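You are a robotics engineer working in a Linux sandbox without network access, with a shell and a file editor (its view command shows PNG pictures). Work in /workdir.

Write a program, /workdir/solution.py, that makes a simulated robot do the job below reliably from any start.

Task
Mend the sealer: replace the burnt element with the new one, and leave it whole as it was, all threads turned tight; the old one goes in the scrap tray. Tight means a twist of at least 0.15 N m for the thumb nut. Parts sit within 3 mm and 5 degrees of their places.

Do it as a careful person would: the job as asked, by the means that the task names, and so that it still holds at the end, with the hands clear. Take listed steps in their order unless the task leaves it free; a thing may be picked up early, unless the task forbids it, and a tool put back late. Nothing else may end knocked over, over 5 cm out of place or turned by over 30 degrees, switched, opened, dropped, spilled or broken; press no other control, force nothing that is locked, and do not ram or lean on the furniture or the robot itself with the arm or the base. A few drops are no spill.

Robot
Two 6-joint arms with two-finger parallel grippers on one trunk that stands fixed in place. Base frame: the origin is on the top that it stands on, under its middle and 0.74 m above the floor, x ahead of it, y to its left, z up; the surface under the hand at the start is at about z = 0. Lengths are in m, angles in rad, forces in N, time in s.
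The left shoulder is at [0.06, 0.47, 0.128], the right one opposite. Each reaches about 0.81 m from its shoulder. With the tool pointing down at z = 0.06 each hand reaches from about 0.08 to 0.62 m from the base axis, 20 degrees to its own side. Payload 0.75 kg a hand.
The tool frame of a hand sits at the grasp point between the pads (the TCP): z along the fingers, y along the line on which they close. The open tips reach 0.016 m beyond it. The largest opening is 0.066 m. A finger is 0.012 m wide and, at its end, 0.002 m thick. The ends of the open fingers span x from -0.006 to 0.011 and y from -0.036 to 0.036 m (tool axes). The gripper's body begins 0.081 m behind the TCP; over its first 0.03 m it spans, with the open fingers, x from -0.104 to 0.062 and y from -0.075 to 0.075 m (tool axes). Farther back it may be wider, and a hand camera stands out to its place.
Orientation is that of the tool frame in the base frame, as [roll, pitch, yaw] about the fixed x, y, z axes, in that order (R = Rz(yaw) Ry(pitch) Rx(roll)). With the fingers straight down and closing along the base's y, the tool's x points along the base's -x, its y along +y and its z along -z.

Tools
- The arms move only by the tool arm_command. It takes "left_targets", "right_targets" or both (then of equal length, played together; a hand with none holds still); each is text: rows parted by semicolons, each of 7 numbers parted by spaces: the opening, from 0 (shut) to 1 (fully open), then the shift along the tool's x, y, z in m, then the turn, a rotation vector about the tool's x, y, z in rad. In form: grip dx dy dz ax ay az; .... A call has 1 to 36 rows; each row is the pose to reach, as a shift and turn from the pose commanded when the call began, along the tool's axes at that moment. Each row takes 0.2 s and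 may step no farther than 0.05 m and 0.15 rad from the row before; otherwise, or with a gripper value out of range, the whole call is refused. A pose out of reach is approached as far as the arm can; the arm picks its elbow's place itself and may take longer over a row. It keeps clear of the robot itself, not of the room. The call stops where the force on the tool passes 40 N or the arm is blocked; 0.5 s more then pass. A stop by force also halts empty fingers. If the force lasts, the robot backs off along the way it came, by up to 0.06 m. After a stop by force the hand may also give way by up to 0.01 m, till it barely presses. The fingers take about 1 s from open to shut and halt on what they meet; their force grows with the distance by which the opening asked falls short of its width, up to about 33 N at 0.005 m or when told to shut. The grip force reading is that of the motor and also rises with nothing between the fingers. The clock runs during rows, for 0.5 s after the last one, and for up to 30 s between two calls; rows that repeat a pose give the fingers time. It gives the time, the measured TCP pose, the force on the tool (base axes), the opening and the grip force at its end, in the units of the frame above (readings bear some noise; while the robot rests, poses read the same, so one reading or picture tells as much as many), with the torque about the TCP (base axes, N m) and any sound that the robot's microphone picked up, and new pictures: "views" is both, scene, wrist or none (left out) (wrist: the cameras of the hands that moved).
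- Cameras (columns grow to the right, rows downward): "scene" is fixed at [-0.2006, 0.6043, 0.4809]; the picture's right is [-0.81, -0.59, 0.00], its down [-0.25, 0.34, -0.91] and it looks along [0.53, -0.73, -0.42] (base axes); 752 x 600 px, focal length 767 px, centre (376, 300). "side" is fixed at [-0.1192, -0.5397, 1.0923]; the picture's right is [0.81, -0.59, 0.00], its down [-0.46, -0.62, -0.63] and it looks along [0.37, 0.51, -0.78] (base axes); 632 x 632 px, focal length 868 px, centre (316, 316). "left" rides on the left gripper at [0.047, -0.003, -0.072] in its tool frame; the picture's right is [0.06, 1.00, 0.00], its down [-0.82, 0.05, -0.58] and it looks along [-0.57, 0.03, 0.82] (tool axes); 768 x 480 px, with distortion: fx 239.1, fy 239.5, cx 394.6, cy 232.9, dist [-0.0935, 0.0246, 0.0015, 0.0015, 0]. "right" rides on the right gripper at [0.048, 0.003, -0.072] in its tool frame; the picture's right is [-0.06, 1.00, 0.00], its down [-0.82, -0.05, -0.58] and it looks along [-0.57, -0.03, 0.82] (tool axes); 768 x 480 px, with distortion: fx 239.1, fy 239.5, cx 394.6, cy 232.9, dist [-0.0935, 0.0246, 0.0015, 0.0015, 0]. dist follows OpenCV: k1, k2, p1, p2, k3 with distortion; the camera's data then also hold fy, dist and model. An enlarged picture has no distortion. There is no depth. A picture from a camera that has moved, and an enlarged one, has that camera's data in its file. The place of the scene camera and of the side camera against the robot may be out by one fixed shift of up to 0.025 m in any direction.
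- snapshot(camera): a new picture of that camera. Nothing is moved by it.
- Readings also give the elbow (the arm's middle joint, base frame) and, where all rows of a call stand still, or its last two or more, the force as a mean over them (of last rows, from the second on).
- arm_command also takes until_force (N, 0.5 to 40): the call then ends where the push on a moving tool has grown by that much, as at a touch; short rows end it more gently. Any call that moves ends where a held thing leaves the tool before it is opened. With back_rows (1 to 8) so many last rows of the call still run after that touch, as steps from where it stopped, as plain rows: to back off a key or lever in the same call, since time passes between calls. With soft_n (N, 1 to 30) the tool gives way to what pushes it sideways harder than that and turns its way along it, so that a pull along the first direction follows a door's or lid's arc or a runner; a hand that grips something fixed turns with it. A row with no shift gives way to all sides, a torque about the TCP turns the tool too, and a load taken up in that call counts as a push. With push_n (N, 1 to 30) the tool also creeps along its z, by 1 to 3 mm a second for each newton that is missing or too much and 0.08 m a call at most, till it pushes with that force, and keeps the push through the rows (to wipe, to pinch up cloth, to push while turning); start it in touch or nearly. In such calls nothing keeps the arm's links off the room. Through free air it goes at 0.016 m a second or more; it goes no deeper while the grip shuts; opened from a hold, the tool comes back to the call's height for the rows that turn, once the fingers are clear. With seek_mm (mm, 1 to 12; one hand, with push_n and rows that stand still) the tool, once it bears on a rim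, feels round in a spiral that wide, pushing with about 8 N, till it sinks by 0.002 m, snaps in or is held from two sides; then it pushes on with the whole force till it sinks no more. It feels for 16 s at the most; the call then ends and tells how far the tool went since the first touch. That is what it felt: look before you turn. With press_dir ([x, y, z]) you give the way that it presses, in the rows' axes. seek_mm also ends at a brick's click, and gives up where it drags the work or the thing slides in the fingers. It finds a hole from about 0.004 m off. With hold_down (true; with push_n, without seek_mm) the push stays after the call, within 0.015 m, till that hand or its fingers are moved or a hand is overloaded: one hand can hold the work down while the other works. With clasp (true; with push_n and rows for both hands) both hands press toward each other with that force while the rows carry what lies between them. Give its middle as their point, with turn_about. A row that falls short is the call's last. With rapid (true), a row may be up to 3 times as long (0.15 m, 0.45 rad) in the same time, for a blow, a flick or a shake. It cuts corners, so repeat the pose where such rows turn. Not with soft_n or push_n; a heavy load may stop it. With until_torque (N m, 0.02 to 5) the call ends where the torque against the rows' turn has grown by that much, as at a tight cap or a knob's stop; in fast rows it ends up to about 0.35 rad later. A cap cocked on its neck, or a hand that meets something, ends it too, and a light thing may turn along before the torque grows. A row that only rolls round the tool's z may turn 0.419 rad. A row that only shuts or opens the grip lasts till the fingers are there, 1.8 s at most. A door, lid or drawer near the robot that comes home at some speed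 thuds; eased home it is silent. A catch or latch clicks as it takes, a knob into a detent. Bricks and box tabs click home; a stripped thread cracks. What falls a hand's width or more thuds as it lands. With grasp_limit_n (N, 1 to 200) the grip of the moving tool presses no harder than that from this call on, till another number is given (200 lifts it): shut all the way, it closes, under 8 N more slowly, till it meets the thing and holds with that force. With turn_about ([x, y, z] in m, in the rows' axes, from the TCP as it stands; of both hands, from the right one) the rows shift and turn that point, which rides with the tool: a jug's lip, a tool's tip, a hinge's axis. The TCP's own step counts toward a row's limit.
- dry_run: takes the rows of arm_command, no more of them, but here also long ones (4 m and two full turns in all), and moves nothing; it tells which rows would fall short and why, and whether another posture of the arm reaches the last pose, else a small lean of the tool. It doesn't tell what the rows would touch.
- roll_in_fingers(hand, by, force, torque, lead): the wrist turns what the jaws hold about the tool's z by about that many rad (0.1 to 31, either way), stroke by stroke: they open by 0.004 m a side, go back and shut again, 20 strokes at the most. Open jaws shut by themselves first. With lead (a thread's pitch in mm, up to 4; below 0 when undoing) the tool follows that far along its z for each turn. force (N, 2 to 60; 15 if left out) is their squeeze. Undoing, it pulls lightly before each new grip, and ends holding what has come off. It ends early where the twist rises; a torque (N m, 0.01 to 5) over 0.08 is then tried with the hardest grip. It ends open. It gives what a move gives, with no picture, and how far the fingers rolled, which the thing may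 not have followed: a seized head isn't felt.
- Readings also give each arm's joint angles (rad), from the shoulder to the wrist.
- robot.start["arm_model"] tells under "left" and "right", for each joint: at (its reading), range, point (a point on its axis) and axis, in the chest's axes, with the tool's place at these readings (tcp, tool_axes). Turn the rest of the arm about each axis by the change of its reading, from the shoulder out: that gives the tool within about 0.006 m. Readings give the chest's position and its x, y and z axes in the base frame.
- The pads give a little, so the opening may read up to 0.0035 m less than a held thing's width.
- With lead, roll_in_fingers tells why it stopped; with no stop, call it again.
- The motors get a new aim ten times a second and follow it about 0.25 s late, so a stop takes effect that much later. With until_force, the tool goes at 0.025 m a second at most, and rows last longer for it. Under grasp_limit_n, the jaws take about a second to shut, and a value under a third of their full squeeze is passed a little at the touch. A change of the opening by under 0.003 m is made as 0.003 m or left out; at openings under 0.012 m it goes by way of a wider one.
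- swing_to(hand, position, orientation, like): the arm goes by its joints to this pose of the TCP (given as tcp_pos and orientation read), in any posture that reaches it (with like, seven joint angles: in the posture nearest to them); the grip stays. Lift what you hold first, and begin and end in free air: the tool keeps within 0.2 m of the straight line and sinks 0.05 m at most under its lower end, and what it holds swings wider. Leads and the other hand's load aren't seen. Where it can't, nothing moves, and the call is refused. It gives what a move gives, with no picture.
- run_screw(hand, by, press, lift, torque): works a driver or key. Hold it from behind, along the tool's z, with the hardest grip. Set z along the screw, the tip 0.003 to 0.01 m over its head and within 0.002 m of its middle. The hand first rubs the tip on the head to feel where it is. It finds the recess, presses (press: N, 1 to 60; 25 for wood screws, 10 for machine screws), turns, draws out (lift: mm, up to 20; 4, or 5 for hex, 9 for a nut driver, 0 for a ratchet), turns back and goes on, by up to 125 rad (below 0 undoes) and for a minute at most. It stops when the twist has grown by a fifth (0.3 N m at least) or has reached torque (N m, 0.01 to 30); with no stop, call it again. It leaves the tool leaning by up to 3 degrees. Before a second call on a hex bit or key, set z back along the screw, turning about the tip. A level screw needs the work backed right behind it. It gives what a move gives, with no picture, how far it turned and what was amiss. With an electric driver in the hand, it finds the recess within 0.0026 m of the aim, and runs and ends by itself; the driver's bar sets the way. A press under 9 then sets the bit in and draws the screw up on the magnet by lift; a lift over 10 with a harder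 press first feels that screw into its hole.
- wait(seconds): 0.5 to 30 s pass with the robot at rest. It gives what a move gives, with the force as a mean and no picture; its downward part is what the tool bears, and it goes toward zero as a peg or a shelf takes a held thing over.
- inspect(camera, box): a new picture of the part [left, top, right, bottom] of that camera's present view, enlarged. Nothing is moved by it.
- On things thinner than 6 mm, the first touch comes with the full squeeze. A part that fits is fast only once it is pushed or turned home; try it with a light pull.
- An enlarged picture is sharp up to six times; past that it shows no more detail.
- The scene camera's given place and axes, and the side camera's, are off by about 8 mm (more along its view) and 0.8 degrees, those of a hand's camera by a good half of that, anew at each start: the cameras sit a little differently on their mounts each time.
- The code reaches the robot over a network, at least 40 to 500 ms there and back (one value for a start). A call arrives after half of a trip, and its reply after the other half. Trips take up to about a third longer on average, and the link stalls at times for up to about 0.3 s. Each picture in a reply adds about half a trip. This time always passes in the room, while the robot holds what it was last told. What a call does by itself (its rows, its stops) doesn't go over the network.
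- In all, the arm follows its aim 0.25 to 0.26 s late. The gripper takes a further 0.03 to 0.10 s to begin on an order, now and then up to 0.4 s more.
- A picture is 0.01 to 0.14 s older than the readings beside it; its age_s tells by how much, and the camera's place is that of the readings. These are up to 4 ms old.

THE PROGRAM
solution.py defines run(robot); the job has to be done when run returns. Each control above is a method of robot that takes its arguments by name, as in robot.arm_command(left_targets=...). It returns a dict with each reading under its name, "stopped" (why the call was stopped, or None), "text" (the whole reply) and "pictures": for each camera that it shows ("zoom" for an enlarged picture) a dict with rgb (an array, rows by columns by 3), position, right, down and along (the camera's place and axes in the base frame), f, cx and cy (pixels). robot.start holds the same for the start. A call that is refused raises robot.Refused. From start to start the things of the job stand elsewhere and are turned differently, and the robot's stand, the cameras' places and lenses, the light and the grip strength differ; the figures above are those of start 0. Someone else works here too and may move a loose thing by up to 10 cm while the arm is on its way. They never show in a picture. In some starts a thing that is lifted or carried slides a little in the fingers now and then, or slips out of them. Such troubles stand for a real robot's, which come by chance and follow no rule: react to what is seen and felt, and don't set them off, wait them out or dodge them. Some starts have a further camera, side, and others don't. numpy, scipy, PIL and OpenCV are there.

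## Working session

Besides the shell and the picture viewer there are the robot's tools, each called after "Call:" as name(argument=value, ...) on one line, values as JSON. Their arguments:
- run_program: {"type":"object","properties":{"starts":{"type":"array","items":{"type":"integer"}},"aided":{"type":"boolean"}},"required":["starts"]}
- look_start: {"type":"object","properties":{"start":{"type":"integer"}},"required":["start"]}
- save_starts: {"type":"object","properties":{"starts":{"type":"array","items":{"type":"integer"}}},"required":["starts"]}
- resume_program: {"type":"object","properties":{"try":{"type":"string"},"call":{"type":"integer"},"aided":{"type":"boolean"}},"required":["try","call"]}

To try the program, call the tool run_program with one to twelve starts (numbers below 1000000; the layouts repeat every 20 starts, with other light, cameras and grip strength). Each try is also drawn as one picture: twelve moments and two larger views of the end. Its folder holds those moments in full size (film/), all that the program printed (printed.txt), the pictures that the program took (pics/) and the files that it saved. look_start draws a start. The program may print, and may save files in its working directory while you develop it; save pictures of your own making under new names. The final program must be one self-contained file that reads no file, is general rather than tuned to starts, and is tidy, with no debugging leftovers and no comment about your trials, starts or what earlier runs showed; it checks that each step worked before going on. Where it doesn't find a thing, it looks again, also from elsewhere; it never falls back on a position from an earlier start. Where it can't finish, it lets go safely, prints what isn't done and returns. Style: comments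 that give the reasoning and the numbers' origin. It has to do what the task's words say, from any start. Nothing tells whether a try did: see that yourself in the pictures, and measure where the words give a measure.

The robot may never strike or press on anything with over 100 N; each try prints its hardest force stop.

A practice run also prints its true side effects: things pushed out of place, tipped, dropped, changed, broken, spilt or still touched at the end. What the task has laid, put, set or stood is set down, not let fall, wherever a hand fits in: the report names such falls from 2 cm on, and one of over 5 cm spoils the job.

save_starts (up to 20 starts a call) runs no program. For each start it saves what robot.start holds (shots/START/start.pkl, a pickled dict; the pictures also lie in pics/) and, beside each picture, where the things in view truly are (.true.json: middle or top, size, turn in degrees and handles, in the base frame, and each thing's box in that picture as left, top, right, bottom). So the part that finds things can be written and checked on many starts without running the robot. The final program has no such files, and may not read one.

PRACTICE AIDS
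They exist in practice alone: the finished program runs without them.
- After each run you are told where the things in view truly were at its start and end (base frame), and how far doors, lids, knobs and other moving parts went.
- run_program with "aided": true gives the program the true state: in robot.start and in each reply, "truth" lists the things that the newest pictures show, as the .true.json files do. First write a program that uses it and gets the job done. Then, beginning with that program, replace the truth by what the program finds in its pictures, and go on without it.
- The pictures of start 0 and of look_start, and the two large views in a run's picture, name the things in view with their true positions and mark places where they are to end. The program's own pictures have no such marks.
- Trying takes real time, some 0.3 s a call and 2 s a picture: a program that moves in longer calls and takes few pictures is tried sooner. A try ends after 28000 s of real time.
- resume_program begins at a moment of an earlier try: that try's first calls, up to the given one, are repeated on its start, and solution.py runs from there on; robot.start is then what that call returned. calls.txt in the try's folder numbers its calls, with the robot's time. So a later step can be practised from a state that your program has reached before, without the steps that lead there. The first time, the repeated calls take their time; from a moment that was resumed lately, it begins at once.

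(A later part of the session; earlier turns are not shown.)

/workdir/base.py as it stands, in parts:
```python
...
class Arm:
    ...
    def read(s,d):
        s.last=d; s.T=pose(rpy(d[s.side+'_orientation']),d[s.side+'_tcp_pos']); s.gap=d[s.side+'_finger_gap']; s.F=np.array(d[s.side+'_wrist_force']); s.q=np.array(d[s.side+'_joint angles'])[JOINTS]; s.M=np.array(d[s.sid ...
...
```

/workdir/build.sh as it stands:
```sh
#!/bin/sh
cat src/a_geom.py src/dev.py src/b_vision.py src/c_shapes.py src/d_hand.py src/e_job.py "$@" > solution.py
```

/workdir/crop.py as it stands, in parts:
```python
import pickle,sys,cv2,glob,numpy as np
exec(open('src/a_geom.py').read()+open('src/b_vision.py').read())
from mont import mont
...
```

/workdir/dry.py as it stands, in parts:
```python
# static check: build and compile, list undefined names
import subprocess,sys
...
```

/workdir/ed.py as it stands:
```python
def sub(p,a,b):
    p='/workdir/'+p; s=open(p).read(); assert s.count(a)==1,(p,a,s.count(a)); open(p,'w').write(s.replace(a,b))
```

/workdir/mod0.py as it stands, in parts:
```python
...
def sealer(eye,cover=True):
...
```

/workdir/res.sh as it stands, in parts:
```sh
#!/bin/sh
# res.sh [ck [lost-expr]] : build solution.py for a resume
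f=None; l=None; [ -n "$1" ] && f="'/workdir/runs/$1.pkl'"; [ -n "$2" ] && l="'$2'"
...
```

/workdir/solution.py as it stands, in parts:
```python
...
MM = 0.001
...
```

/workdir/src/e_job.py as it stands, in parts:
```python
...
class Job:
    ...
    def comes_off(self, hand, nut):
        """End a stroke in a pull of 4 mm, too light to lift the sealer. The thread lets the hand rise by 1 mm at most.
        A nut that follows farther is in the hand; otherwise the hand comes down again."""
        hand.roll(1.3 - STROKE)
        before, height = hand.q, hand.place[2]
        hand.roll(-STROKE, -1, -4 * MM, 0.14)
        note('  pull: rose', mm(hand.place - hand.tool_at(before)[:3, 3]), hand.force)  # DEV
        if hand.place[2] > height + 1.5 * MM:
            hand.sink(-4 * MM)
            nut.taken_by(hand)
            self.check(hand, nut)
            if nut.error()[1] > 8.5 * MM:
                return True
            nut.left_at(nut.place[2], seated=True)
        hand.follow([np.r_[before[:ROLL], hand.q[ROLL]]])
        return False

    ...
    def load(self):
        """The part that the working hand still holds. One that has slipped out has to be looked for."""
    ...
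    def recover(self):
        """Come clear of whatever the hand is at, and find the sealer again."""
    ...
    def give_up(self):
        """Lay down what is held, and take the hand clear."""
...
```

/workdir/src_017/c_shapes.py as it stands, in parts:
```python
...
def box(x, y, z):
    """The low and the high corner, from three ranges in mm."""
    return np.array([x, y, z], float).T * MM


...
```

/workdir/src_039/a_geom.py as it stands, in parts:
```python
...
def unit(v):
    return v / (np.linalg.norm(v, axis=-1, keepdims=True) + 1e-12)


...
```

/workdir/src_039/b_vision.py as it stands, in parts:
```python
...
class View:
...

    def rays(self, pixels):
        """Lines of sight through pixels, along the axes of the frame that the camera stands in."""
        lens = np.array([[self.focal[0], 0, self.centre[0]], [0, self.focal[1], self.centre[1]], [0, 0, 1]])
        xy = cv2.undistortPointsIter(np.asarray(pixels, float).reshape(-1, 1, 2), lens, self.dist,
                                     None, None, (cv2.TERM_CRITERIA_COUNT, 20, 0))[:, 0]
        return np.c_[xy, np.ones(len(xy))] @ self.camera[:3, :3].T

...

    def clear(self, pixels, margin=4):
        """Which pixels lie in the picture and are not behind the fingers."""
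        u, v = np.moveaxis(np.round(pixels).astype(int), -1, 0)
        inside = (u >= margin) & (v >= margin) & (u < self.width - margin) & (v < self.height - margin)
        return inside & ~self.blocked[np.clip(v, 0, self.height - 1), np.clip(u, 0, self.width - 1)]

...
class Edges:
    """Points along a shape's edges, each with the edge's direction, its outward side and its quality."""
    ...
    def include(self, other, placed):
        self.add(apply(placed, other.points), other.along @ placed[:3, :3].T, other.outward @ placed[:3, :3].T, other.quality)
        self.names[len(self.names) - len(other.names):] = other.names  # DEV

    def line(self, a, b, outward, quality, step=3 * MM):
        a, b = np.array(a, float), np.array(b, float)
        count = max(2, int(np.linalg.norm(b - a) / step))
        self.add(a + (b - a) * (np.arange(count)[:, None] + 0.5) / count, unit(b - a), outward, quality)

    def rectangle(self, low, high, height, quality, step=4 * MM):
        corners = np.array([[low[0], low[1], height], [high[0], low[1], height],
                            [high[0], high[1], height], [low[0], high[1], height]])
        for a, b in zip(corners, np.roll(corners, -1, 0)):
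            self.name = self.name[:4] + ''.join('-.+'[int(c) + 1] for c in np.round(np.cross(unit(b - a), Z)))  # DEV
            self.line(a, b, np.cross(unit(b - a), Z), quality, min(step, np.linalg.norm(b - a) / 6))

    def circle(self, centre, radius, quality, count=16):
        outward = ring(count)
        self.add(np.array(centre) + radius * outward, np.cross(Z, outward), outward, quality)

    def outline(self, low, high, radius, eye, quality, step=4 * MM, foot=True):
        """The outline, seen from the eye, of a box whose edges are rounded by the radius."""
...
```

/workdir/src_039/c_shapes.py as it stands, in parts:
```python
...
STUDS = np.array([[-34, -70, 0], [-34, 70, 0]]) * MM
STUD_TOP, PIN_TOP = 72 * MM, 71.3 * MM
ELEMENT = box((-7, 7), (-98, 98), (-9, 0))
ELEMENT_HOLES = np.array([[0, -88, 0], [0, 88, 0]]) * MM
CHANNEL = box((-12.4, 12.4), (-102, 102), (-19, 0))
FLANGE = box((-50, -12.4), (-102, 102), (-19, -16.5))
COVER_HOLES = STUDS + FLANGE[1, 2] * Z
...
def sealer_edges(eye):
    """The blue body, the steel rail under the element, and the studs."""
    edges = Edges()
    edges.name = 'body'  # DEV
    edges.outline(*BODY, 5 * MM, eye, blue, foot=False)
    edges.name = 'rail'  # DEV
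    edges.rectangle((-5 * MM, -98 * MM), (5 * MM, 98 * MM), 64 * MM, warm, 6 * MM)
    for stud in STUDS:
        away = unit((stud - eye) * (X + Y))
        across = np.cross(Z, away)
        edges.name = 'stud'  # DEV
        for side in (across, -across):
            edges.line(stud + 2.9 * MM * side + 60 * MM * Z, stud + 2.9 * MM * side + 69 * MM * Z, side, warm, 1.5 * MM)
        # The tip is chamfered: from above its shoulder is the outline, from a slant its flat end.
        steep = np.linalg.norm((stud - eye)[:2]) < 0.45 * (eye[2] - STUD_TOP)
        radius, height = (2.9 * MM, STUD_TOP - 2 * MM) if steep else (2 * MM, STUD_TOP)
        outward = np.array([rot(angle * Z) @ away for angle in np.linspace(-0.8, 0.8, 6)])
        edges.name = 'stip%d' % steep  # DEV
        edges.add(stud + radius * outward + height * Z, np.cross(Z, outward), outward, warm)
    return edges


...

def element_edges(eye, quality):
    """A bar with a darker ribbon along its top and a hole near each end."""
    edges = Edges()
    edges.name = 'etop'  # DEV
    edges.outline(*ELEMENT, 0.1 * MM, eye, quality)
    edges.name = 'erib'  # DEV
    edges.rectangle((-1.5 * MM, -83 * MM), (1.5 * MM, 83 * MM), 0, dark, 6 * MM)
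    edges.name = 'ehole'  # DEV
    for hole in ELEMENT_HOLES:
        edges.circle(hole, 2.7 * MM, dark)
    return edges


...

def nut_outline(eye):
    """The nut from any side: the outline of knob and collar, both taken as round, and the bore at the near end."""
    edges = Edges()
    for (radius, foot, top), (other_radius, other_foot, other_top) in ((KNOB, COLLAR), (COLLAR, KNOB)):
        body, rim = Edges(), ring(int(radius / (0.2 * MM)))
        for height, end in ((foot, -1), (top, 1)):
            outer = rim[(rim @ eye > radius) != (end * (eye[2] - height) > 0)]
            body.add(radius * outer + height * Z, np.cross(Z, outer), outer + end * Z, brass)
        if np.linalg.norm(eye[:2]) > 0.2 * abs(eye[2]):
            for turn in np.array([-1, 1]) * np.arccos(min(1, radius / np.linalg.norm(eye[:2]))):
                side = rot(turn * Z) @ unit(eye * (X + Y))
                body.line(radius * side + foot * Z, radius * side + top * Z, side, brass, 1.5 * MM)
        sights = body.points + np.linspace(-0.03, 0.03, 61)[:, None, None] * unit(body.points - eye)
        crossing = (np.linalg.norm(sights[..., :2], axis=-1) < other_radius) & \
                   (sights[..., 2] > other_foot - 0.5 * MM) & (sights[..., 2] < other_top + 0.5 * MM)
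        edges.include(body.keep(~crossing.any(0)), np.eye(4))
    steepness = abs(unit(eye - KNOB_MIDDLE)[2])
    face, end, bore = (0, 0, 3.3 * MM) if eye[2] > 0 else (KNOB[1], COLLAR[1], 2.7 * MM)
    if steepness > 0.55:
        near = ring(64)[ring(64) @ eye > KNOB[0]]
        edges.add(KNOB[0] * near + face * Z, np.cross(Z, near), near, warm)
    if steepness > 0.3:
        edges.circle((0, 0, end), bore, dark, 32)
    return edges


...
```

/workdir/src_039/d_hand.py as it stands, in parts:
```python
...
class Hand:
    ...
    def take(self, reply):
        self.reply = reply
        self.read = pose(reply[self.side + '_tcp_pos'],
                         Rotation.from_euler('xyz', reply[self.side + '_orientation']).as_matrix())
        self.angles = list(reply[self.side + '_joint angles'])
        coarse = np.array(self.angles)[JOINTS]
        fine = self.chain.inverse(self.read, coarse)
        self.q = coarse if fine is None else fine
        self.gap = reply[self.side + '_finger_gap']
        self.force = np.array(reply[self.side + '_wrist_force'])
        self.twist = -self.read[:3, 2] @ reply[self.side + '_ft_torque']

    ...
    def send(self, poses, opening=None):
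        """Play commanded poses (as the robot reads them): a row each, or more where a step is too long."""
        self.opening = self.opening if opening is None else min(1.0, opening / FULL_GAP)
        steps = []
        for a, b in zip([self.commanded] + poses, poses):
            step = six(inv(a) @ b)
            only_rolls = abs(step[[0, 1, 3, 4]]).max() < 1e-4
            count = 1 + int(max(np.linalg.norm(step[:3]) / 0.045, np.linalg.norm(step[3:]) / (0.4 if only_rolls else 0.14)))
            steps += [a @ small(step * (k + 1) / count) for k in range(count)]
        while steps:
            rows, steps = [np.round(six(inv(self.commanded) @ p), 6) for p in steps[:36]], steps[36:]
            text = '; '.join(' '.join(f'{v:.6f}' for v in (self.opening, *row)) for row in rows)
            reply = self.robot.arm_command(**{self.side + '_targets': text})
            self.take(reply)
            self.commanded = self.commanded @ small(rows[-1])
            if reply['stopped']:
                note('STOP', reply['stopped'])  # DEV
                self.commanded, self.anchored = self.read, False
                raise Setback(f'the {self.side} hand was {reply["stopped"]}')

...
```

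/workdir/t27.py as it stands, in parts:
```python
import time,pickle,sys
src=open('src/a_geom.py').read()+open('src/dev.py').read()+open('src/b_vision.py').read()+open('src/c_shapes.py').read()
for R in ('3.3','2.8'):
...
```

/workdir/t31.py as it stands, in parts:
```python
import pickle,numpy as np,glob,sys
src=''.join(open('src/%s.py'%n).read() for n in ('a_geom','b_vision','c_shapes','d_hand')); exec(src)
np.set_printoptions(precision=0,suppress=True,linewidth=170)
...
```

```bash
cd /workdir && for r in runs/042_* runs/040_*; do echo "$r $(grep -h 'stroke twist' $r/notes.txt | awk '{printf "%s ", $3}') idle $(grep -h 'stroke twist' $r/notes.txt | tail -1 | awk '{print $5}')"; grep -h "^twists" $r/notes.txt | tr -s ' ' | cut -c1-150; done; for r in runs/042_*; do grep -h "pull:" $r/notes.txt | sed 's/.*rose//; s/[][]//g' | awk '{printf "%s(%s) ", $3, $6}'; echo; done
```

```text
runs/042_start17 0.04 0.02 0.03 0.08 0.03 0.04 0.02 0.10 0.05 -0.00 0.07  idle 0.03
twists [0.07 0.05 0.04 0. 0.01 0.08 0.28]
twists [0.04 0.05 0.02 0.03 0.04 0.01 0.05 0.27 0.31]
runs/042_start18 0.06 0.04 0.06 0.10 0.05 0.06 0.00 0.03 0.05 0.02 0.06 -0.01  idle 0.03
twists [0.05 0.05 0.03 0.04 0.06 0. 0.05 0.11 0.13 0.26 0.32]
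twists [0.06 0.03 0.08 0.04 0.07 0.09 0.32]
runs/042_start19 0.05 0.04 0.07 0.04 0.04 -0.00 0.08 -0.01 0.05 0.04 0.04 0.04  idle 0.02
twists [0.01 0.11 0.03 0.05 0.06 0.05 0.06 0.05 0.08 0.33]
twists [0.04 0.01 0.07 0.03 0.2 0.22 0.31]
runs/042_start7 0.04 0.02 0.06 0.07 0.07 0.05 0.02 0.07 0.02 0.07 -0.00 0.03 0.04  idle 0.03
twists [ 0.05 0.03 0.02 0.11 0.2 0.12 -0.02 0.21 0.29]
twists [0.01 0.06 0.03 0.07 0.01 0.08 0.17 0.32]
runs/042_start8 0.08 0.02 0.03 0.07 0.07 0.06 0.08 0.02 0.07 -0.00 0.03 0.09  idle 0.03
twists [0.06 0.01 0.03 0.03 0.09 0.05 0.06 0.08 0.2 0.25 0.29]
twists [0.01 0.05 0.03 0.09 0.07 0.25 0.29]
runs/040_start0 0.04 0.04 0.02 0.08 0.02 0.06 0.09 0.05 0.10 0.04 0.02 0.13  idle 0.03
twists [0.08 0.02 0.08 0.06 0.05 0.05 0.15 0.18 0.27 0.34]
twists [ 0.19 0.09 0.13 0.05 0. 0.03 -0.01 0.18 0.31]
runs/040_start1 0.04 0.06 0.06 0.04 -0.01 0.04 0.02 0.08 0.05 0.04 0.03  idle 0.04
twists [0.05 0.06 0.06 0.02 0.18 0.24 0.32]
twists [ 0.13 -0. 0.1 0.07 0.03 0.18 0.21 0.16 -0.02 0.26 0.31]
runs/040_start3 0.05 0.04 0.09 0.03 0.02 0.07 0.02 0.10 0.04 0.06 0.00 0.04  idle 0.02
twists [0.05 0.06 0.04 0.06 0.07 0.21 0.28]
twists [0.08 0.04 0.06 0.09 0.04 0.11 0.26 0.19 0.37]
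runs/040_start5 0.02 0.04 0.05 0.01 0.03 0.06 0.05 0.09 0.13 0.04 0.07 0.06  idle 0.02
twists [0.06 0.06 0.08 0.01 0.09 0.31]
twists [ 0.03 0.03 0.06 0.18 0.18 0.12 -0.02 0.32]
runs/040_start6 0.03 0.07 0.07 0.03 0.04 0.04 0.07 -0.01 0.04 0.00 0.00 0.09  idle 0.05
twists [0.06 0.07 0.06 0.05 0.05 0.1 0.1 0.21 0.3 ]
twists [0.1 0.11 0.06 0.05 0.04 0.11 0.35]
0.5(-13.7) 2.2(-5.6) 0.6(-15.1) 2.5(-4.8) 
0.4(-18.6) 0.3(-18.) 2.6(-3.) 0.3(-14.6) 1.9(-6.1) 
0.6(-18.8) 2.5(-8.) 1.7(-4.5) 
0.7(-16.1) 3.1(-4.6) 0.8(-9.8) 3.3(-2.4) 
0.7(-10.) 1.6(-6.6) 0.2(-5.5) 3.6(-3.) 
```

```bash
cd /workdir && PYTHONPATH=. python - <<'E'
from ed import sub
sub('src/e_job.py', '''End a stroke in a pull of 4 mm, too light to lift the sealer. The thread lets the hand rise by 1 mm at most.
        A nut that follows farther is in the hand; otherwise the hand comes down again.''', '''End a stroke in a light pull, 4 mm of the arm's spring. The thread lets the hand rise by 1 mm at most.
        A nut that follows farther is in the hand; otherwise the hand comes down again.''')
sub('src/e_job.py', "height + 1.5 * MM:", "height + 1.2 * MM:")
E
cat > src/0_head.py <<'E'
"""Mend the sealer: thumb nuts and cover off, the burnt element into the scrap tray, the new element onto
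its pins, the cover back, and the nuts tight again.

The holes leave about a millimetre of play, while the arms' readings are off by up to a centimetre. So the
hands steer by their own cameras: the edges of the sealer and of each part are fitted to every picture, and
all poses are kept in the sealer's frame. Each step ends by looking at what it did, and can be begun again
from wherever a slipped or moved part has left things.
"""

E
cat > src/f_run.py <<'E'


ATTEMPTS = 8  # of each step


def run(robot):
    job = Job(robot)
    steps = job.steps()
    for number, (what, step) in enumerate(steps):
        for attempt in range(ATTEMPTS):
            try:
                if attempt:
                    job.recover()
                step()
                break
            except (Setback, robot.Refused) as trouble:
                print(f'Could not {what}: {trouble}.')
        else:
            job.give_up()
            print('Not done:', '; '.join(what for what, _ in steps[number:]) + '.')
            return
    print('The sealer is mended.')
E
cat > final.py <<'E'
import re,ast,sys
parts=[open('src/%s.py'%n).read() for n in ('0_head','a_geom','b_vision','c_shapes','d_hand','e_job','f_run')]
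text=parts[0]+'\n\n\n'.join(p.strip('\n') for p in parts[1:])+'\n'
text=''.join(l for l in text.splitlines(True) if '# DEV' not in l)
text=re.sub(r'\n{4,}','\n\n\n',text)
tree=ast.parse(text)
open(sys.argv[1] if len(sys.argv)>1 else 'solution.py','w').write(text)
import builtins
names=[n for n in ast.walk(tree) if isinstance(n,ast.Name)]
stored={n.id for n in names if not isinstance(n.ctx,ast.Load)}|{n.name for n in ast.walk(tree) if isinstance(n,(ast.FunctionDef,ast.ClassDef,ast.ExceptHandler))}|{n.arg for n in ast.walk(tree) if isinstance(n,ast.arg)}|{(a.asname or a.name) for n in ast.walk(tree) if isinstance(n,(ast.Import,ast.ImportFrom)) for a in n.names}
loaded={n.id for n in names if isinstance(n.ctx,ast.Load)}
attrs={n.attr for n in ast.walk(tree) if isinstance(n,ast.Attribute) and isinstance(n.ctx,ast.Load)}
print('undefined',loaded-stored-set(dir(builtins)))
print('unused',{n for n in stored-loaded-attrs if n and not n.startswith('_')})
print('unused attrs',{n.attr for n in ast.walk(tree) if isinstance(n,ast.Attribute) and not isinstance(n.ctx,ast.Load)}-attrs)
for f in ast.walk(tree):
    if isinstance(f,ast.FunctionDef):
        s={n.id for n in ast.walk(f) if isinstance(n,ast.Name) and isinstance(n.ctx,ast.Store)}; l={n.id for n in ast.walk(f) if isinstance(n,ast.Name) and isinstance(n.ctx,ast.Load)}
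        if s-l-{'_'}: print('unused local',f.name,s-l-{'_'})
lines=text.splitlines(); print(len(lines),'lines; over 120:',sum(len(l)>120 for l in lines),'max',max(map(len,lines)))
E
python final.py
```

```text
undefined set()
unused {'run', 'on_level'}
unused attrs {'force'}
1785 lines; over 120: 17 max 135
```

```bash
cd /workdir && grep -n "\.rays\|on_level" src/*.py | cut -c1-120; PYTHONPATH=. python - <<'E'
from ed import sub
s=open('src/b_vision.py').read()
a=s.index("    def rays(self"); b=s.index("    def clear(self")
sub('src/b_vision.py', s[a:b], '')
sub('src/d_hand.py', "_wrist_force'])\n", "_wrist_force'])  # DEV\n")
E
python final.py
```

```text
src/b_vision.py:40:    def on_level(self, pixels, height):
src/b_vision.py:41:        rays, eye = self.rays(pixels), self.camera[:3, 3]
undefined set()
unused {'run'}
unused attrs set()
1773 lines; over 120: 17 max 135
```

Call:
run_program(starts=[102,113,124])

```text
start 102: the program ran to its end; ended at 803 s after 508 calls; force stops 0; side effects: none; picture: runs/043_start102/film.png
truly, at the start (base frame, m): new element middle [0.41, -0.1, 0.021], turned -89.0 degrees; element cover middle [0.278, -0.065, 0.067], turned -90.0 degrees; thumb nut middle [0.263, 0.005, 0.07], turned -90.0 degrees; thumb nut middle [0.263, -0.135, 0.07], turned -90.0 degrees; burnt element middle [0.297, -0.065, 0.069], turned -90.0 degrees; scrap top [0.327, 0.175, 0.004], turned -90.0 degrees; spare sealer arm middle [0.297, -0.35, 0.25], turned to 125.0 degrees (shut 0.0, open 125.0); spare sealer middle [0.291, -0.09, 0.056], turned -90.0 degrees; scrap tray middle [0.327, 0.175, 0.013], turned -90.0 degrees; element rest middle [0.41, -0.1, 0.008], turned -89.0 degrees; leaflet middle [0.567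, -0.13, 0.133], turned -88.0 degrees; bottle cap middle [0.237, 0.405, 0.011], turned 90.0 degrees; refill bottle middle [0.327, 0.465, 0.07], turned -168.0 degrees; refill bottle middle [0.412, 0.465, 0.07], turned -121.0 degrees
truly, at the end (base frame, m): new element middle [0.296, -0.066, 0.069], turned -90.0 degrees; element cover middle [0.279, -0.064, 0.067], turned -90.0 degrees; thumb nut middle [0.262, 0.005, 0.07], turned -146.0 degrees; thumb nut middle [0.263, -0.135, 0.07], turned -149.0 degrees; burnt element middle [0.329, 0.176, 0.009], turned 0.0 degrees; scrap top [0.327, 0.175, 0.004], turned -90.0 degrees; spare sealer arm middle [0.297, -0.35, 0.25], turned to 125.0 degrees (shut 0.0, open 125.0); spare sealer middle [0.291, -0.09, 0.056], turned -90.0 degrees; bottle cap middle [0.237, 0.405, 0.011], turned 90.0 degrees; scrap tray middle [0.327, 0.175, 0.013], turned -90.0 degrees; refill bottle middle [0.327, 0.465, 0.07], turned -168.0 degrees; bottle cap middle [0.237, 0.465, 0.011], turned 90.0 degrees; element rest middle [0.41, -0.1, 0.008], turned -89.0 degrees; bottle cap middle [0.237, 0.525, 0.011], turned 90.0 degrees; refill bottle middle [0.412, 0.465, 0.07], turned -121.0 degrees; refill bottle middle [0.327, 0.55, 0.07], turned 98.0 degrees
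truly, parts that move: spare sealer arm turns from 0 (shut) to 125 (open) degrees: 125 at the start, 125 to 125 on the way, 125 at the end
The sealer is mended.

start 113: the program ran to its end; ended at 1234 s after 439 calls; force stops 0; side effects: none; picture: runs/043_start113/film.png
truly, at the start (base frame, m): new element middle [0.426, -0.037, 0.021], turned -71.0 degrees; element cover middle [0.278, -0.065, 0.067], turned -90.0 degrees; thumb nut middle [0.263, 0.005, 0.07], turned -90.0 degrees; thumb nut middle [0.263, -0.135, 0.07], turned -90.0 degrees; burnt element middle [0.297, -0.065, 0.069], turned -90.0 degrees; scrap top [0.327, 0.175, 0.004], turned -90.0 degrees; spare sealer arm middle [0.297, -0.35, 0.25], turned to 125.0 degrees (shut 0.0, open 125.0); scrap tray middle [0.327, 0.175, 0.013], turned -90.0 degrees; spare sealer middle [0.291, -0.09, 0.056], turned -90.0 degrees; element rest middle [0.426, -0.037, 0.008], turned -71.0 degrees; leaflet middle [0.623, -0.126, 0.133], turned -93.0 degrees; bottle cap middle [0.237, 0.405, 0.011], turned 90.0 degrees; refill bottle middle [0.327, 0.465, 0.07], turned -168.0 degrees; refill bottle middle [0.412, 0.465, 0.07], turned -121.0 degrees; bottle cap middle [0.237, 0.465, 0.011], turned 90.0 degrees
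truly, at the end (base frame, m): new element middle [0.384, -0.052, 0.007], turned -78.0 degrees; element cover middle [0.143, -0.067, 0.009], turned -91.0 degrees; thumb nut middle [0.127, -0.206, 0.009], turned -20.0 degrees; thumb nut middle [0.18, -0.204, 0.009], turned -22.0 degrees; burnt element middle [0.329, 0.175, 0.009], turned 0.0 degrees; scrap top [0.327, 0.175, 0.004], turned -90.0 degrees; spare sealer arm middle [0.297, -0.35, 0.25], turned to 125.0 degrees (shut 0.0, open 125.0); spare sealer middle [0.291, -0.09, 0.056], turned -90.0 degrees; bottle cap middle [0.237, 0.405, 0.011], turned 90.0 degrees; scrap tray middle [0.327, 0.175, 0.013], turned -90.0 degrees; refill bottle middle [0.327, 0.465, 0.07], turned -168.0 degrees; bottle cap middle [0.237, 0.465, 0.011], turned 90.0 degrees; refill bottle middle [0.412, 0.465, 0.07], turned -121.0 degrees; bottle cap middle [0.237, 0.525, 0.011], turned 90.0 degrees; refill bottle middle [0.327, 0.55, 0.07], turned 98.0 degrees; element rest middle [0.426, -0.037, 0.008], turned -71.0 degrees
truly, parts that move: spare sealer arm turns from 0 (shut) to 125 (open) degrees: 125 at the start, 125 to 125 on the way, 125 at the end
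Could not put in the new element: the right hand was stopped in row 5 (right hand): the held thing left the tool; the commanded pose is now the measured one.
Could not put in the new element: the new element cannot be found.
Could not put in the new element: the new element cannot be found.
Could not put in the new element: the new element cannot be found.
Could not put in the new element: the new element cannot be found.
Could not put in the new element: the new element cannot be found.
Could not put in the new element: the new element cannot be found.
Could not put in the new element: the new element cannot be found.
Not done: put in the new element; put the cover back; screw the thumb nut at the front back on; screw the thumb nut at the hinge back on; take the hands clear.

start 124: the program ran to its end; ended at 941 s after 583 calls; force stops 0; side effects: none; picture: runs/043_start124/film.png
truly, at the start (base frame, m): new element middle [0.418, -0.107, 0.021], turned -97.0 degrees; element cover middle [0.278, -0.065, 0.067], turned -90.0 degrees; thumb nut middle [0.263, 0.005, 0.07], turned -90.0 degrees; thumb nut middle [0.263, -0.135, 0.07], turned -90.0 degrees; burnt element middle [0.297, -0.065, 0.069], turned -90.0 degrees; scrap top [0.327, 0.175, 0.004], turned -90.0 degrees; spare sealer arm middle [0.297, -0.35, 0.25], turned to 125.0 degrees (shut 0.0, open 125.0); spare sealer middle [0.291, -0.09, 0.056], turned -90.0 degrees; element rest middle [0.418, -0.107, 0.008], turned -97.0 degrees; leaflet middle [0.573, -0.133, 0.133], turned -93.0 degrees; scrap tray middle [0.327, 0.175, 0.013], turned -90.0 degrees; bottle cap middle [0.237, 0.405, 0.011], turned 90.0 degrees
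truly, at the end (base frame, m): new element middle [0.295, -0.066, 0.069], turned -89.0 degrees; element cover middle [0.277, -0.064, 0.067], turned -89.0 degrees; thumb nut middle [0.26, 0.004, 0.07], turned -146.0 degrees; thumb nut middle [0.262, -0.136, 0.07], turned -140.0 degrees; burnt element middle [0.33, 0.174, 0.009], turned 1.0 degrees; scrap top [0.327, 0.172, 0.004], turned -89.0 degrees; spare sealer arm middle [0.298, -0.35, 0.25], turned to 125.0 degrees (shut 0.0, open 125.0); spare sealer middle [0.289, -0.09, 0.056], turned -89.0 degrees; bottle cap middle [0.237, 0.405, 0.011], turned 90.0 degrees; scrap tray middle [0.327, 0.172, 0.013], turned -89.0 degrees; bottle cap middle [0.237, 0.465, 0.011], turned 90.0 degrees; refill bottle middle [0.327, 0.465, 0.07], turned -168.0 degrees; element rest middle [0.418, -0.107, 0.008], turned -97.0 degrees; bottle cap middle [0.237, 0.525, 0.011], turned 90.0 degrees; refill bottle middle [0.412, 0.465, 0.07], turned -121.0 degrees; refill bottle middle [0.327, 0.55, 0.07], turned 98.0 degrees
truly, parts that move: spare sealer arm turns from 0 (shut) to 125 (open) degrees: 125 at the start, 125 to 125 on the way, 125 at the end
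Could not put the burnt element in the scrap tray: the left hand was stopped in row 7 (left hand): the held thing left the tool; the commanded pose is now the measured one.
Could not put in the new element: the right hand was stopped in row 6 (right hand): the held thing left the tool; the commanded pose is now the measured one.
The sealer is mended.
```

```bash
cd /workdir; ls runs/043_start113/ runs/043_start113/film; ls runs/043_start113/pics | wc -l; ls runs/043_start113/pics | grep png | sed -n 48,75p | tr '\n' ' '; wc -l runs/043_start113/calls.txt
```

```text
runs/043_start113/:
calls.txt
film
film.png
pics
printed.txt
solution.py

runs/043_start113/film:
00_0s.png
01_35s.png
02_82s.png
03_122s.png
04_171s.png
05_252s.png
06_395s.png
07_564s.png
08_726s.png
09_866s.png
10_1088s.png
11_1234s.png
270
291_left.png 294_left.png 296_left.png 298_left.png 301_left.png 306_left.png 308_left.png 311_left.png 317_left.png 320_right.png 321_right.png 323_right.png 326_right.png 328_right.png 330_right.png 334_right.png 340_right.png 341_right.png 343_right.png 346_right.png 348_right.png 350_right.png 353_right.png 355_right.png 357_right.png 360_right.png 363_right.png 364_right.png 439 runs/043_start113/calls.txt
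```

View /workdir/runs/043_start113/film.png

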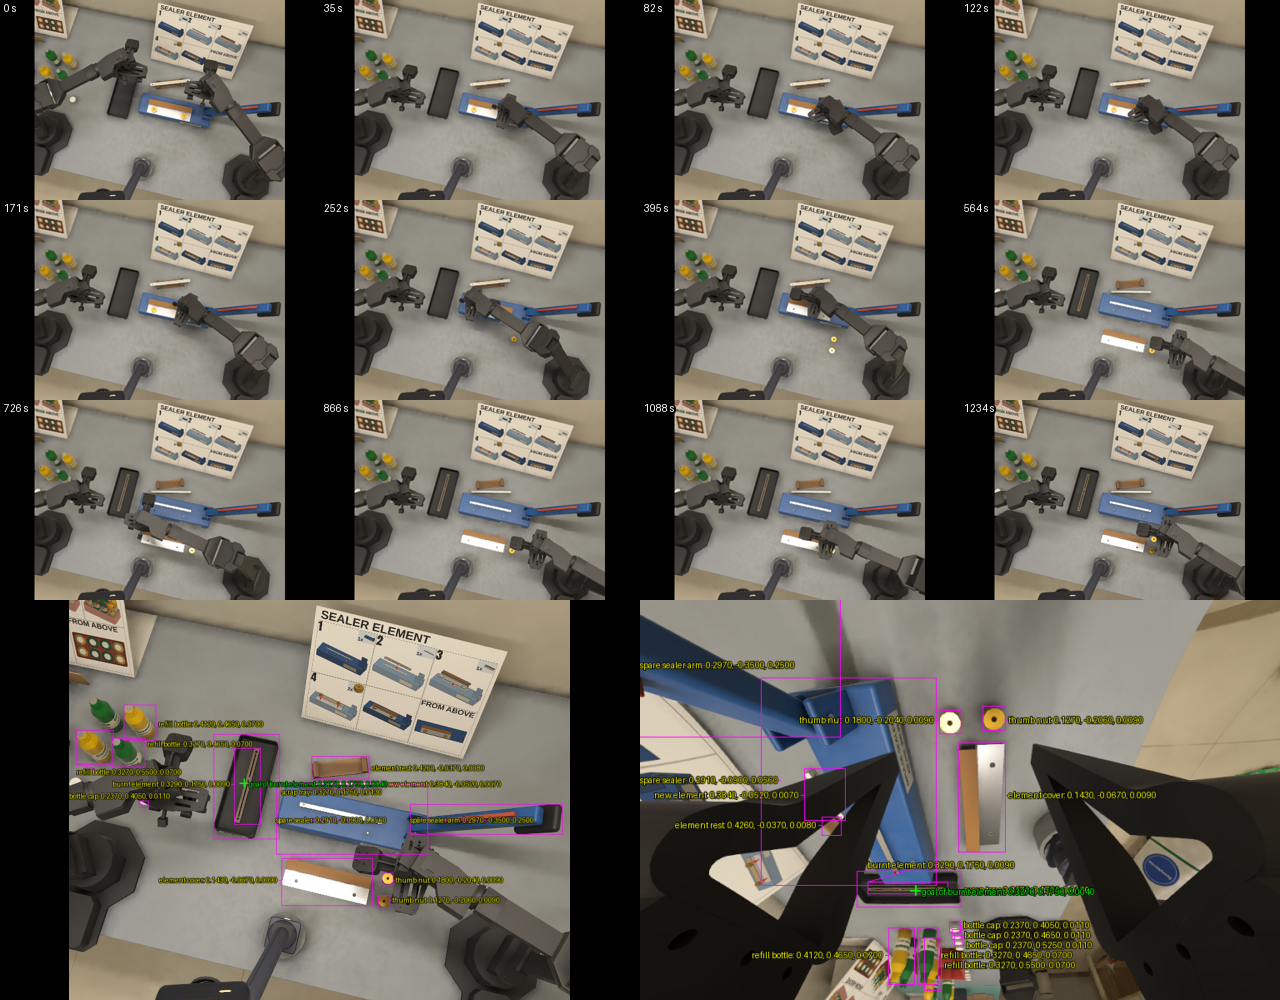

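```bash
cd /workdir && sed -n 255,300p runs/043_start113/calls.txt | tr '\n' ';' | sed 's/arm_command/ac/g'; ls runs/043_start113/pics | grep png | sed -n 38,50p | tr '\n' ' '; python - <<'E'
import cv2,numpy as np
ims=[cv2.imread('/workdir/runs/043_start113/pics/%d_right.png'%i) for i in (330,340,343,346,348,350)]
cv2.imwrite('/workdir/my/m.png',np.vstack([np.hstack(ims[i:i+2]) for i in (0,2,4)]))
E
```

```text
255 422.9 s snapshot;256 424.6 s ac;257 424.7 s snapshot;258 426.6 s ac;259 428.6 s ac;260 428.6 s snapshot;261 430.5 s ac;262 431.5 s ac;263 433.5 s ac;264 434.7 s ac;265 434.7 s snapshot;266 439.3 s ac;267 439.3 s snapshot;268 441.4 s ac;269 441.4 s snapshot;270 443.3 s ac;271 445.1 s ac;272 446.1 s ac;273 447.7 s ac;274 449.1 s ac;275 449.1 s snapshot;276 452.1 s ac;277 455.7 s ac;278 455.8 s snapshot;279 456.2 s snapshot;280 458.2 s ac;281 458.3 s snapshot;282 465.4 s ac;283 465.5 s snapshot;284 467.1 s ac;285 467.2 s snapshot;286 469.5 s ac;287 469.6 s snapshot;288 470.9 s ac;289 472.9 s ac;290 474.1 s ac;291 474.1 s snapshot;292 476.5 s ac;293 478.1 s wait;294 479.1 s ac;295 483.3 s ac;296 484.1 s swing_to;297 484.2 s snapshot;298 484.5 s snapshot;299 487.1 s ac;300 487.1 s snapshot;260_right.png 266_right.png 268_right.png 270_right.png 272_right.png 277_right.png 279_right.png 281_right.png 287_right.png 290_left.png 291_left.png 294_left.png 296_left.png 
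```

View /workdir/my/m.png

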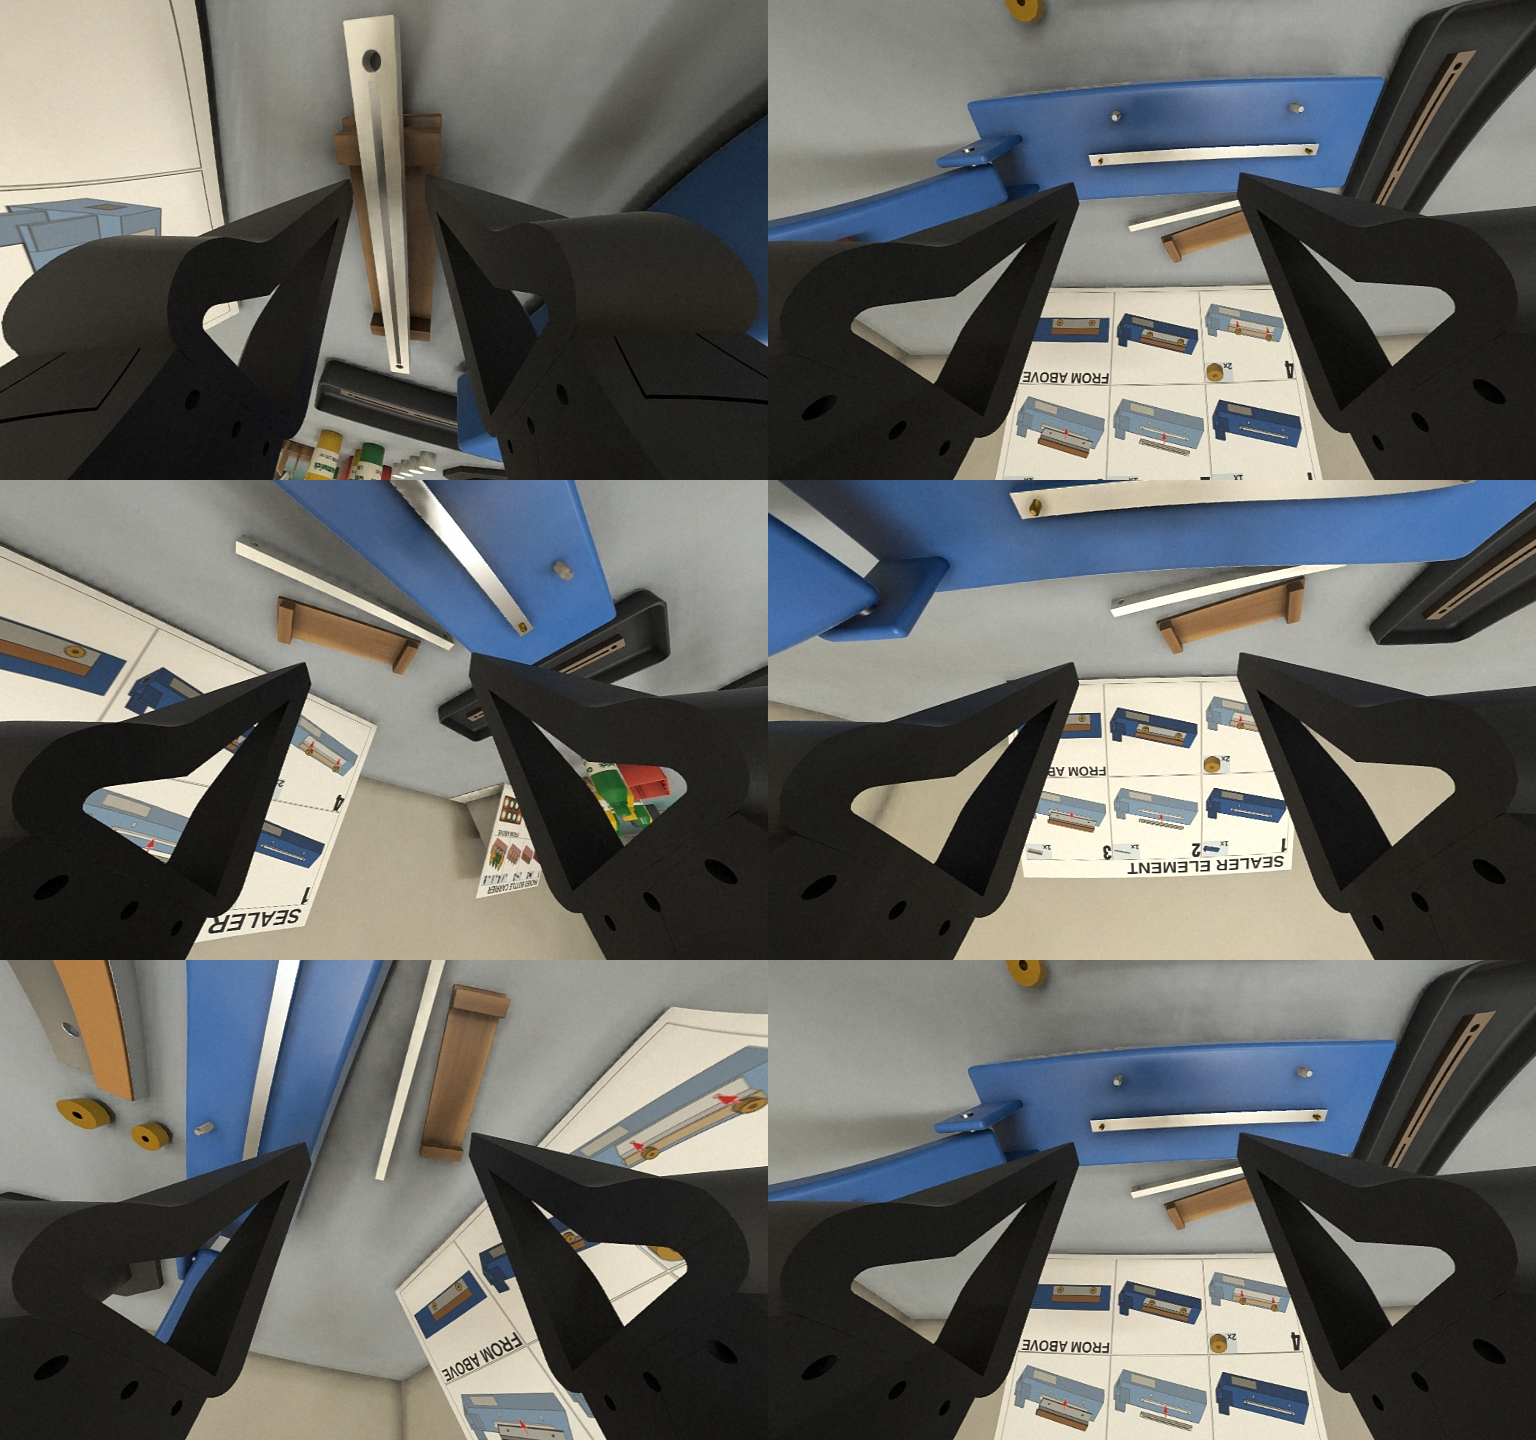

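```bash
cd /workdir && ls shots | tr '\n' ' '; python - <<'E'
import json,glob
f=sorted(glob.glob('/workdir/shots/0/**/*side*.true.json',recursive=True))[0]
d=json.load(open(f)); d=d if isinstance(d,list) else d.get('things',d)
for t in d:
    if t['name'] in('element rest','new element','element cover','leaflet'): print({k:v for k,v in t.items() if k!='box'})
import cv2,numpy as np
a=cv2.imread('/workdir/runs/043_start113/pics/340_right.png'); b=cv2.imread('/workdir/runs/043_start113/pics/343_right.png'); a=cv2.imread('/workdir/runs/043_start113/pics/343_right.png')[50:210,220:480]; b=cv2.imread('/workdir/runs/043_start113/pics/346_right.png')[50:210,330:590]
cv2.imwrite('/workdir/my/m.png',cv2.resize(np.hstack([a,b]),None,fx=3,fy=3,interpolation=cv2.INTER_CUBIC))
E
cat mont.py crop.py | head -40
```

```text
0 1 10 11 12 13 14 15 16 17 18 19 2 3 4 5 6 7 8 9 {'name': 'new element', 'centre': [0.432, 0.025, 0.021], 'size': [0.196, 0.014, 0.009], 'yaw': -100.0, 'tilt': 0, 'foot_top_z': [0.016, 0.025]}
{'name': 'element cover', 'centre': [0.278, -0.015, 0.067], 'size': [0.204, 0.062, 0.019], 'yaw': -90.0, 'tilt': 0, 'foot_top_z': [0.058, 0.077]}
{'name': 'element rest', 'centre': [0.432, 0.025, 0.008], 'size': [0.14, 0.04, 0.016], 'yaw': -100.0, 'tilt': 0, 'foot_top_z': [0.0, 0.016]}
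{'name': 'leaflet', 'centre': [0.591, -0.052, 0.133], 'size': [0.42, 0.193, 0.265], 'yaw': -91.0, 'tilt': 0, 'foot_top_z': [0.0, 0.265]}
import sys,pickle,cv2,numpy as np,glob
def mont(ims,out,cols=3,w=660):
    ims=[cv2.resize(i,(w,int(w*i.shape[0]/i.shape[1])),interpolation=cv2.INTER_AREA) for i in ims]
    h=max(i.shape[0] for i in ims)
    ims=[np.vstack([i,np.zeros((h-i.shape[0],w,3),np.uint8)]) for i in ims]
    while len(ims)%cols: ims.append(np.zeros_like(ims[0]))
    cv2.imwrite(out,np.vstack([np.hstack(ims[i:i+cols]) for i in range(0,len(ims),cols)]))
if __name__=='__main__':
    run=sorted(glob.glob('runs/*'))[-1] if sys.argv[1]=='-' else sys.argv[1]
    L=pickle.load(open(run+'/log.pkl','rb'))
    sel=sys.argv[3:] 
    ims=[]
    for i,(n,p,d) in enumerate(L):
        if p is None or sel and n not in sel and str(i) not in sel: continue
        im=p['rgb'][:,:,::-1].copy(); [cv2.circle(im,tuple(((x+.5)*8-4).astype(int)),10,(0,255,0) if o else (0,0,255),-1,cv2.LINE_AA,3) for P,I in d.get('dots',[]) for x,o in zip(P,I)]; cv2.putText(im,'%d %s'%(i,n),(5,25),0,0.8,(0,255,255),2); ims.append(im)
    mont(ims,'my/m.png',int(sys.argv[2]),min(768,1600//int(sys.argv[2])))
import pickle,sys,cv2,glob,numpy as np
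exec(open('src/a_geom.py').read()+open('src/b_vision.py').read())
from mont import mont
L=pickle.load(open(glob.glob('runs/%s*'%sys.argv[1])[0]+'/log.pkl','rb')); P=np.array(eval(sys.argv[2]))/1000; R=float(sys.argv[3])/1000
ims=[]
for i in map(int,sys.argv[4:]):
    v=View(L[i][1]); v.camera=L[i][2]['camera']
    c=v.pixels(P).astype(int); r=int(R*v.focal[0]/np.linalg.norm(P-v.camera[:3,3])); k=200/r
    im=cv2.copyMakeBorder(v.rgb[:,:,::-1].astype(np.uint8),900,900,900,900,0)[c[1]+900-r:c[1]+900+r,c[0]+900-r:c[0]+900+r]
    im=cv2.resize(im,(400,400),interpolation=cv2.INTER_CUBIC); ims.append(im.copy())
    for Q,I in L[i][2].get('dots',[]):
        for x,o in zip(Q,I): cv2.circle(im,tuple((((x-c+r+.5)*k)*8-4).astype(int)),12,(0,255,0) if o else (0,0,255),-1,cv2.LINE_AA,3)
    ims.append(im)
mont(ims,'my/m.png',4,340)
```

View /workdir/my/m.png

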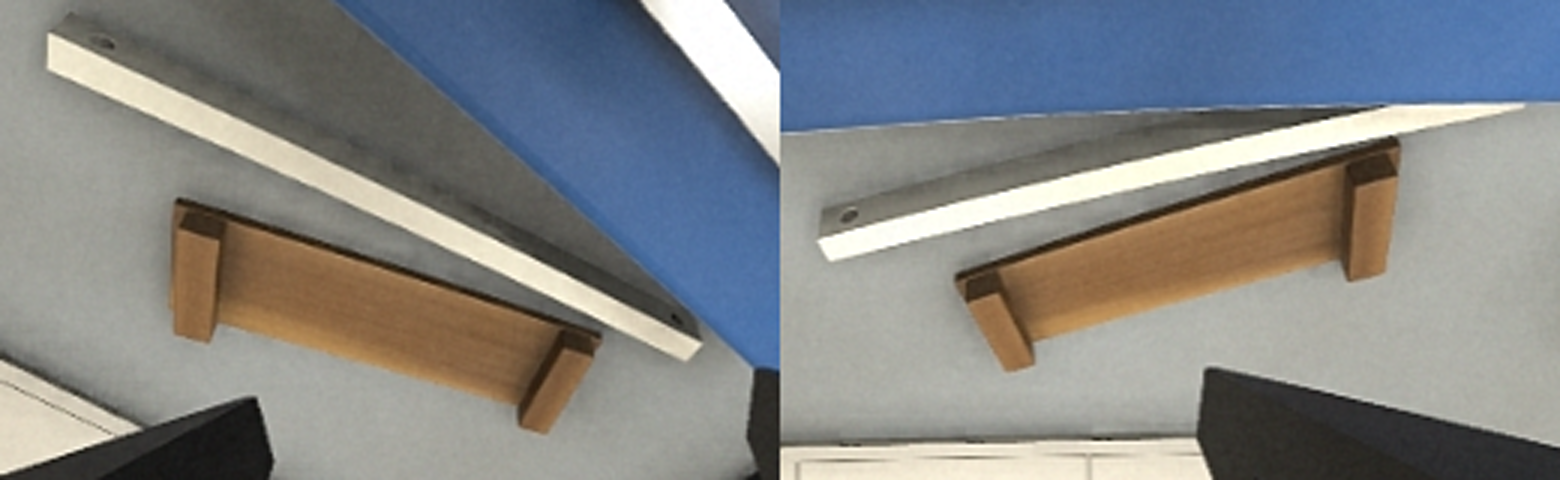

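```bash
cd /workdir && cp -r src src_043 && PYTHONPATH=. python - <<'E'
from ed import sub
C='src/c_shapes.py'; J='src/e_job.py'
sub(C, '''ELEMENT_HOLES = ''', '''ON_EDGE = box((-4.5, 4.5), (-98, 98), (-14, 0))  # an element that has fallen on its side; the ribbon is toward +x
ELEMENT_HOLES = ''')
sub(C, '''STUD_TOP, PIN_TOP = 72 * MM, 71.3 * MM
''', '''STUD_TOP, PIN_TOP = 72 * MM, 71.3 * MM
RAIL = box((-5, 5), (-98, 98), (58, 64))
FITTINGS = [RAIL] + [stud + box((-3, 3), (-3, 3), (58, 72)) for stud in STUDS]
REST = [box((-20, 20), (-70, 70), (0, 4)), box((-20, 20), (-68, -56), (4, 16)), box((-20, 20), (56, 68), (4, 16))]
''')
sub(C, "edges.rectangle((-5 * MM, -98 * MM), (5 * MM, 98 * MM), 64 * MM, warm, 6 * MM)", "edges.rectangle(*RAIL, RAIL[1, 2], warm, 6 * MM)")
s=open(C).read(); a=s.index("def element_edges("); b=s.index("def nut_outline(")
sub(C, s[a:b], '''def ribbon_edges(eye):
    edges = Edges()
    edges.name = 'erib'  # DEV
    edges.rectangle((-1.5 * MM, -83 * MM), (1.5 * MM, 83 * MM), 0, dark, 6 * MM)
    return edges


def element_edges(quality, lie, eye):
    """A bar with a darker ribbon along its top and a hole near each end."""
    edges, bar = Edges(), ON_EDGE if lie == 'on its side' else ELEMENT
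    edges.name = 'etop'  # DEV
    if lie == 'upright' or quality is warm:
        edges.outline(*bar, 0.1 * MM, eye, quality)
    else:  # in their shade, the white bar's flanks are as grey as the table
        edges.rectangle(*bar, 0, quality)
    if lie == 'upright':
        edges.include(ribbon_edges(eye), np.eye(4))
    edges.name = 'ehole'  # DEV
    for hole in ELEMENT_HOLES:
        if lie == 'on its side':  # only its ends tell how far away it is
            edges.line(bar[1, 1] * unit(hole) - 3 * MM * X, bar[1, 1] * unit(hole) + 3 * MM * X, unit(hole), quality, 0.6 * MM)
        else:
            edges.circle(hole, 2.7 * MM, dark)
    return edges


''')
E
grep -n "element_edges\|\.edges\|\.boxes\|\.offset\|\.lean\|\.end\b\|toppled" src/e_job.py | cut -c1-130 | wc -l
```

```text
35
```

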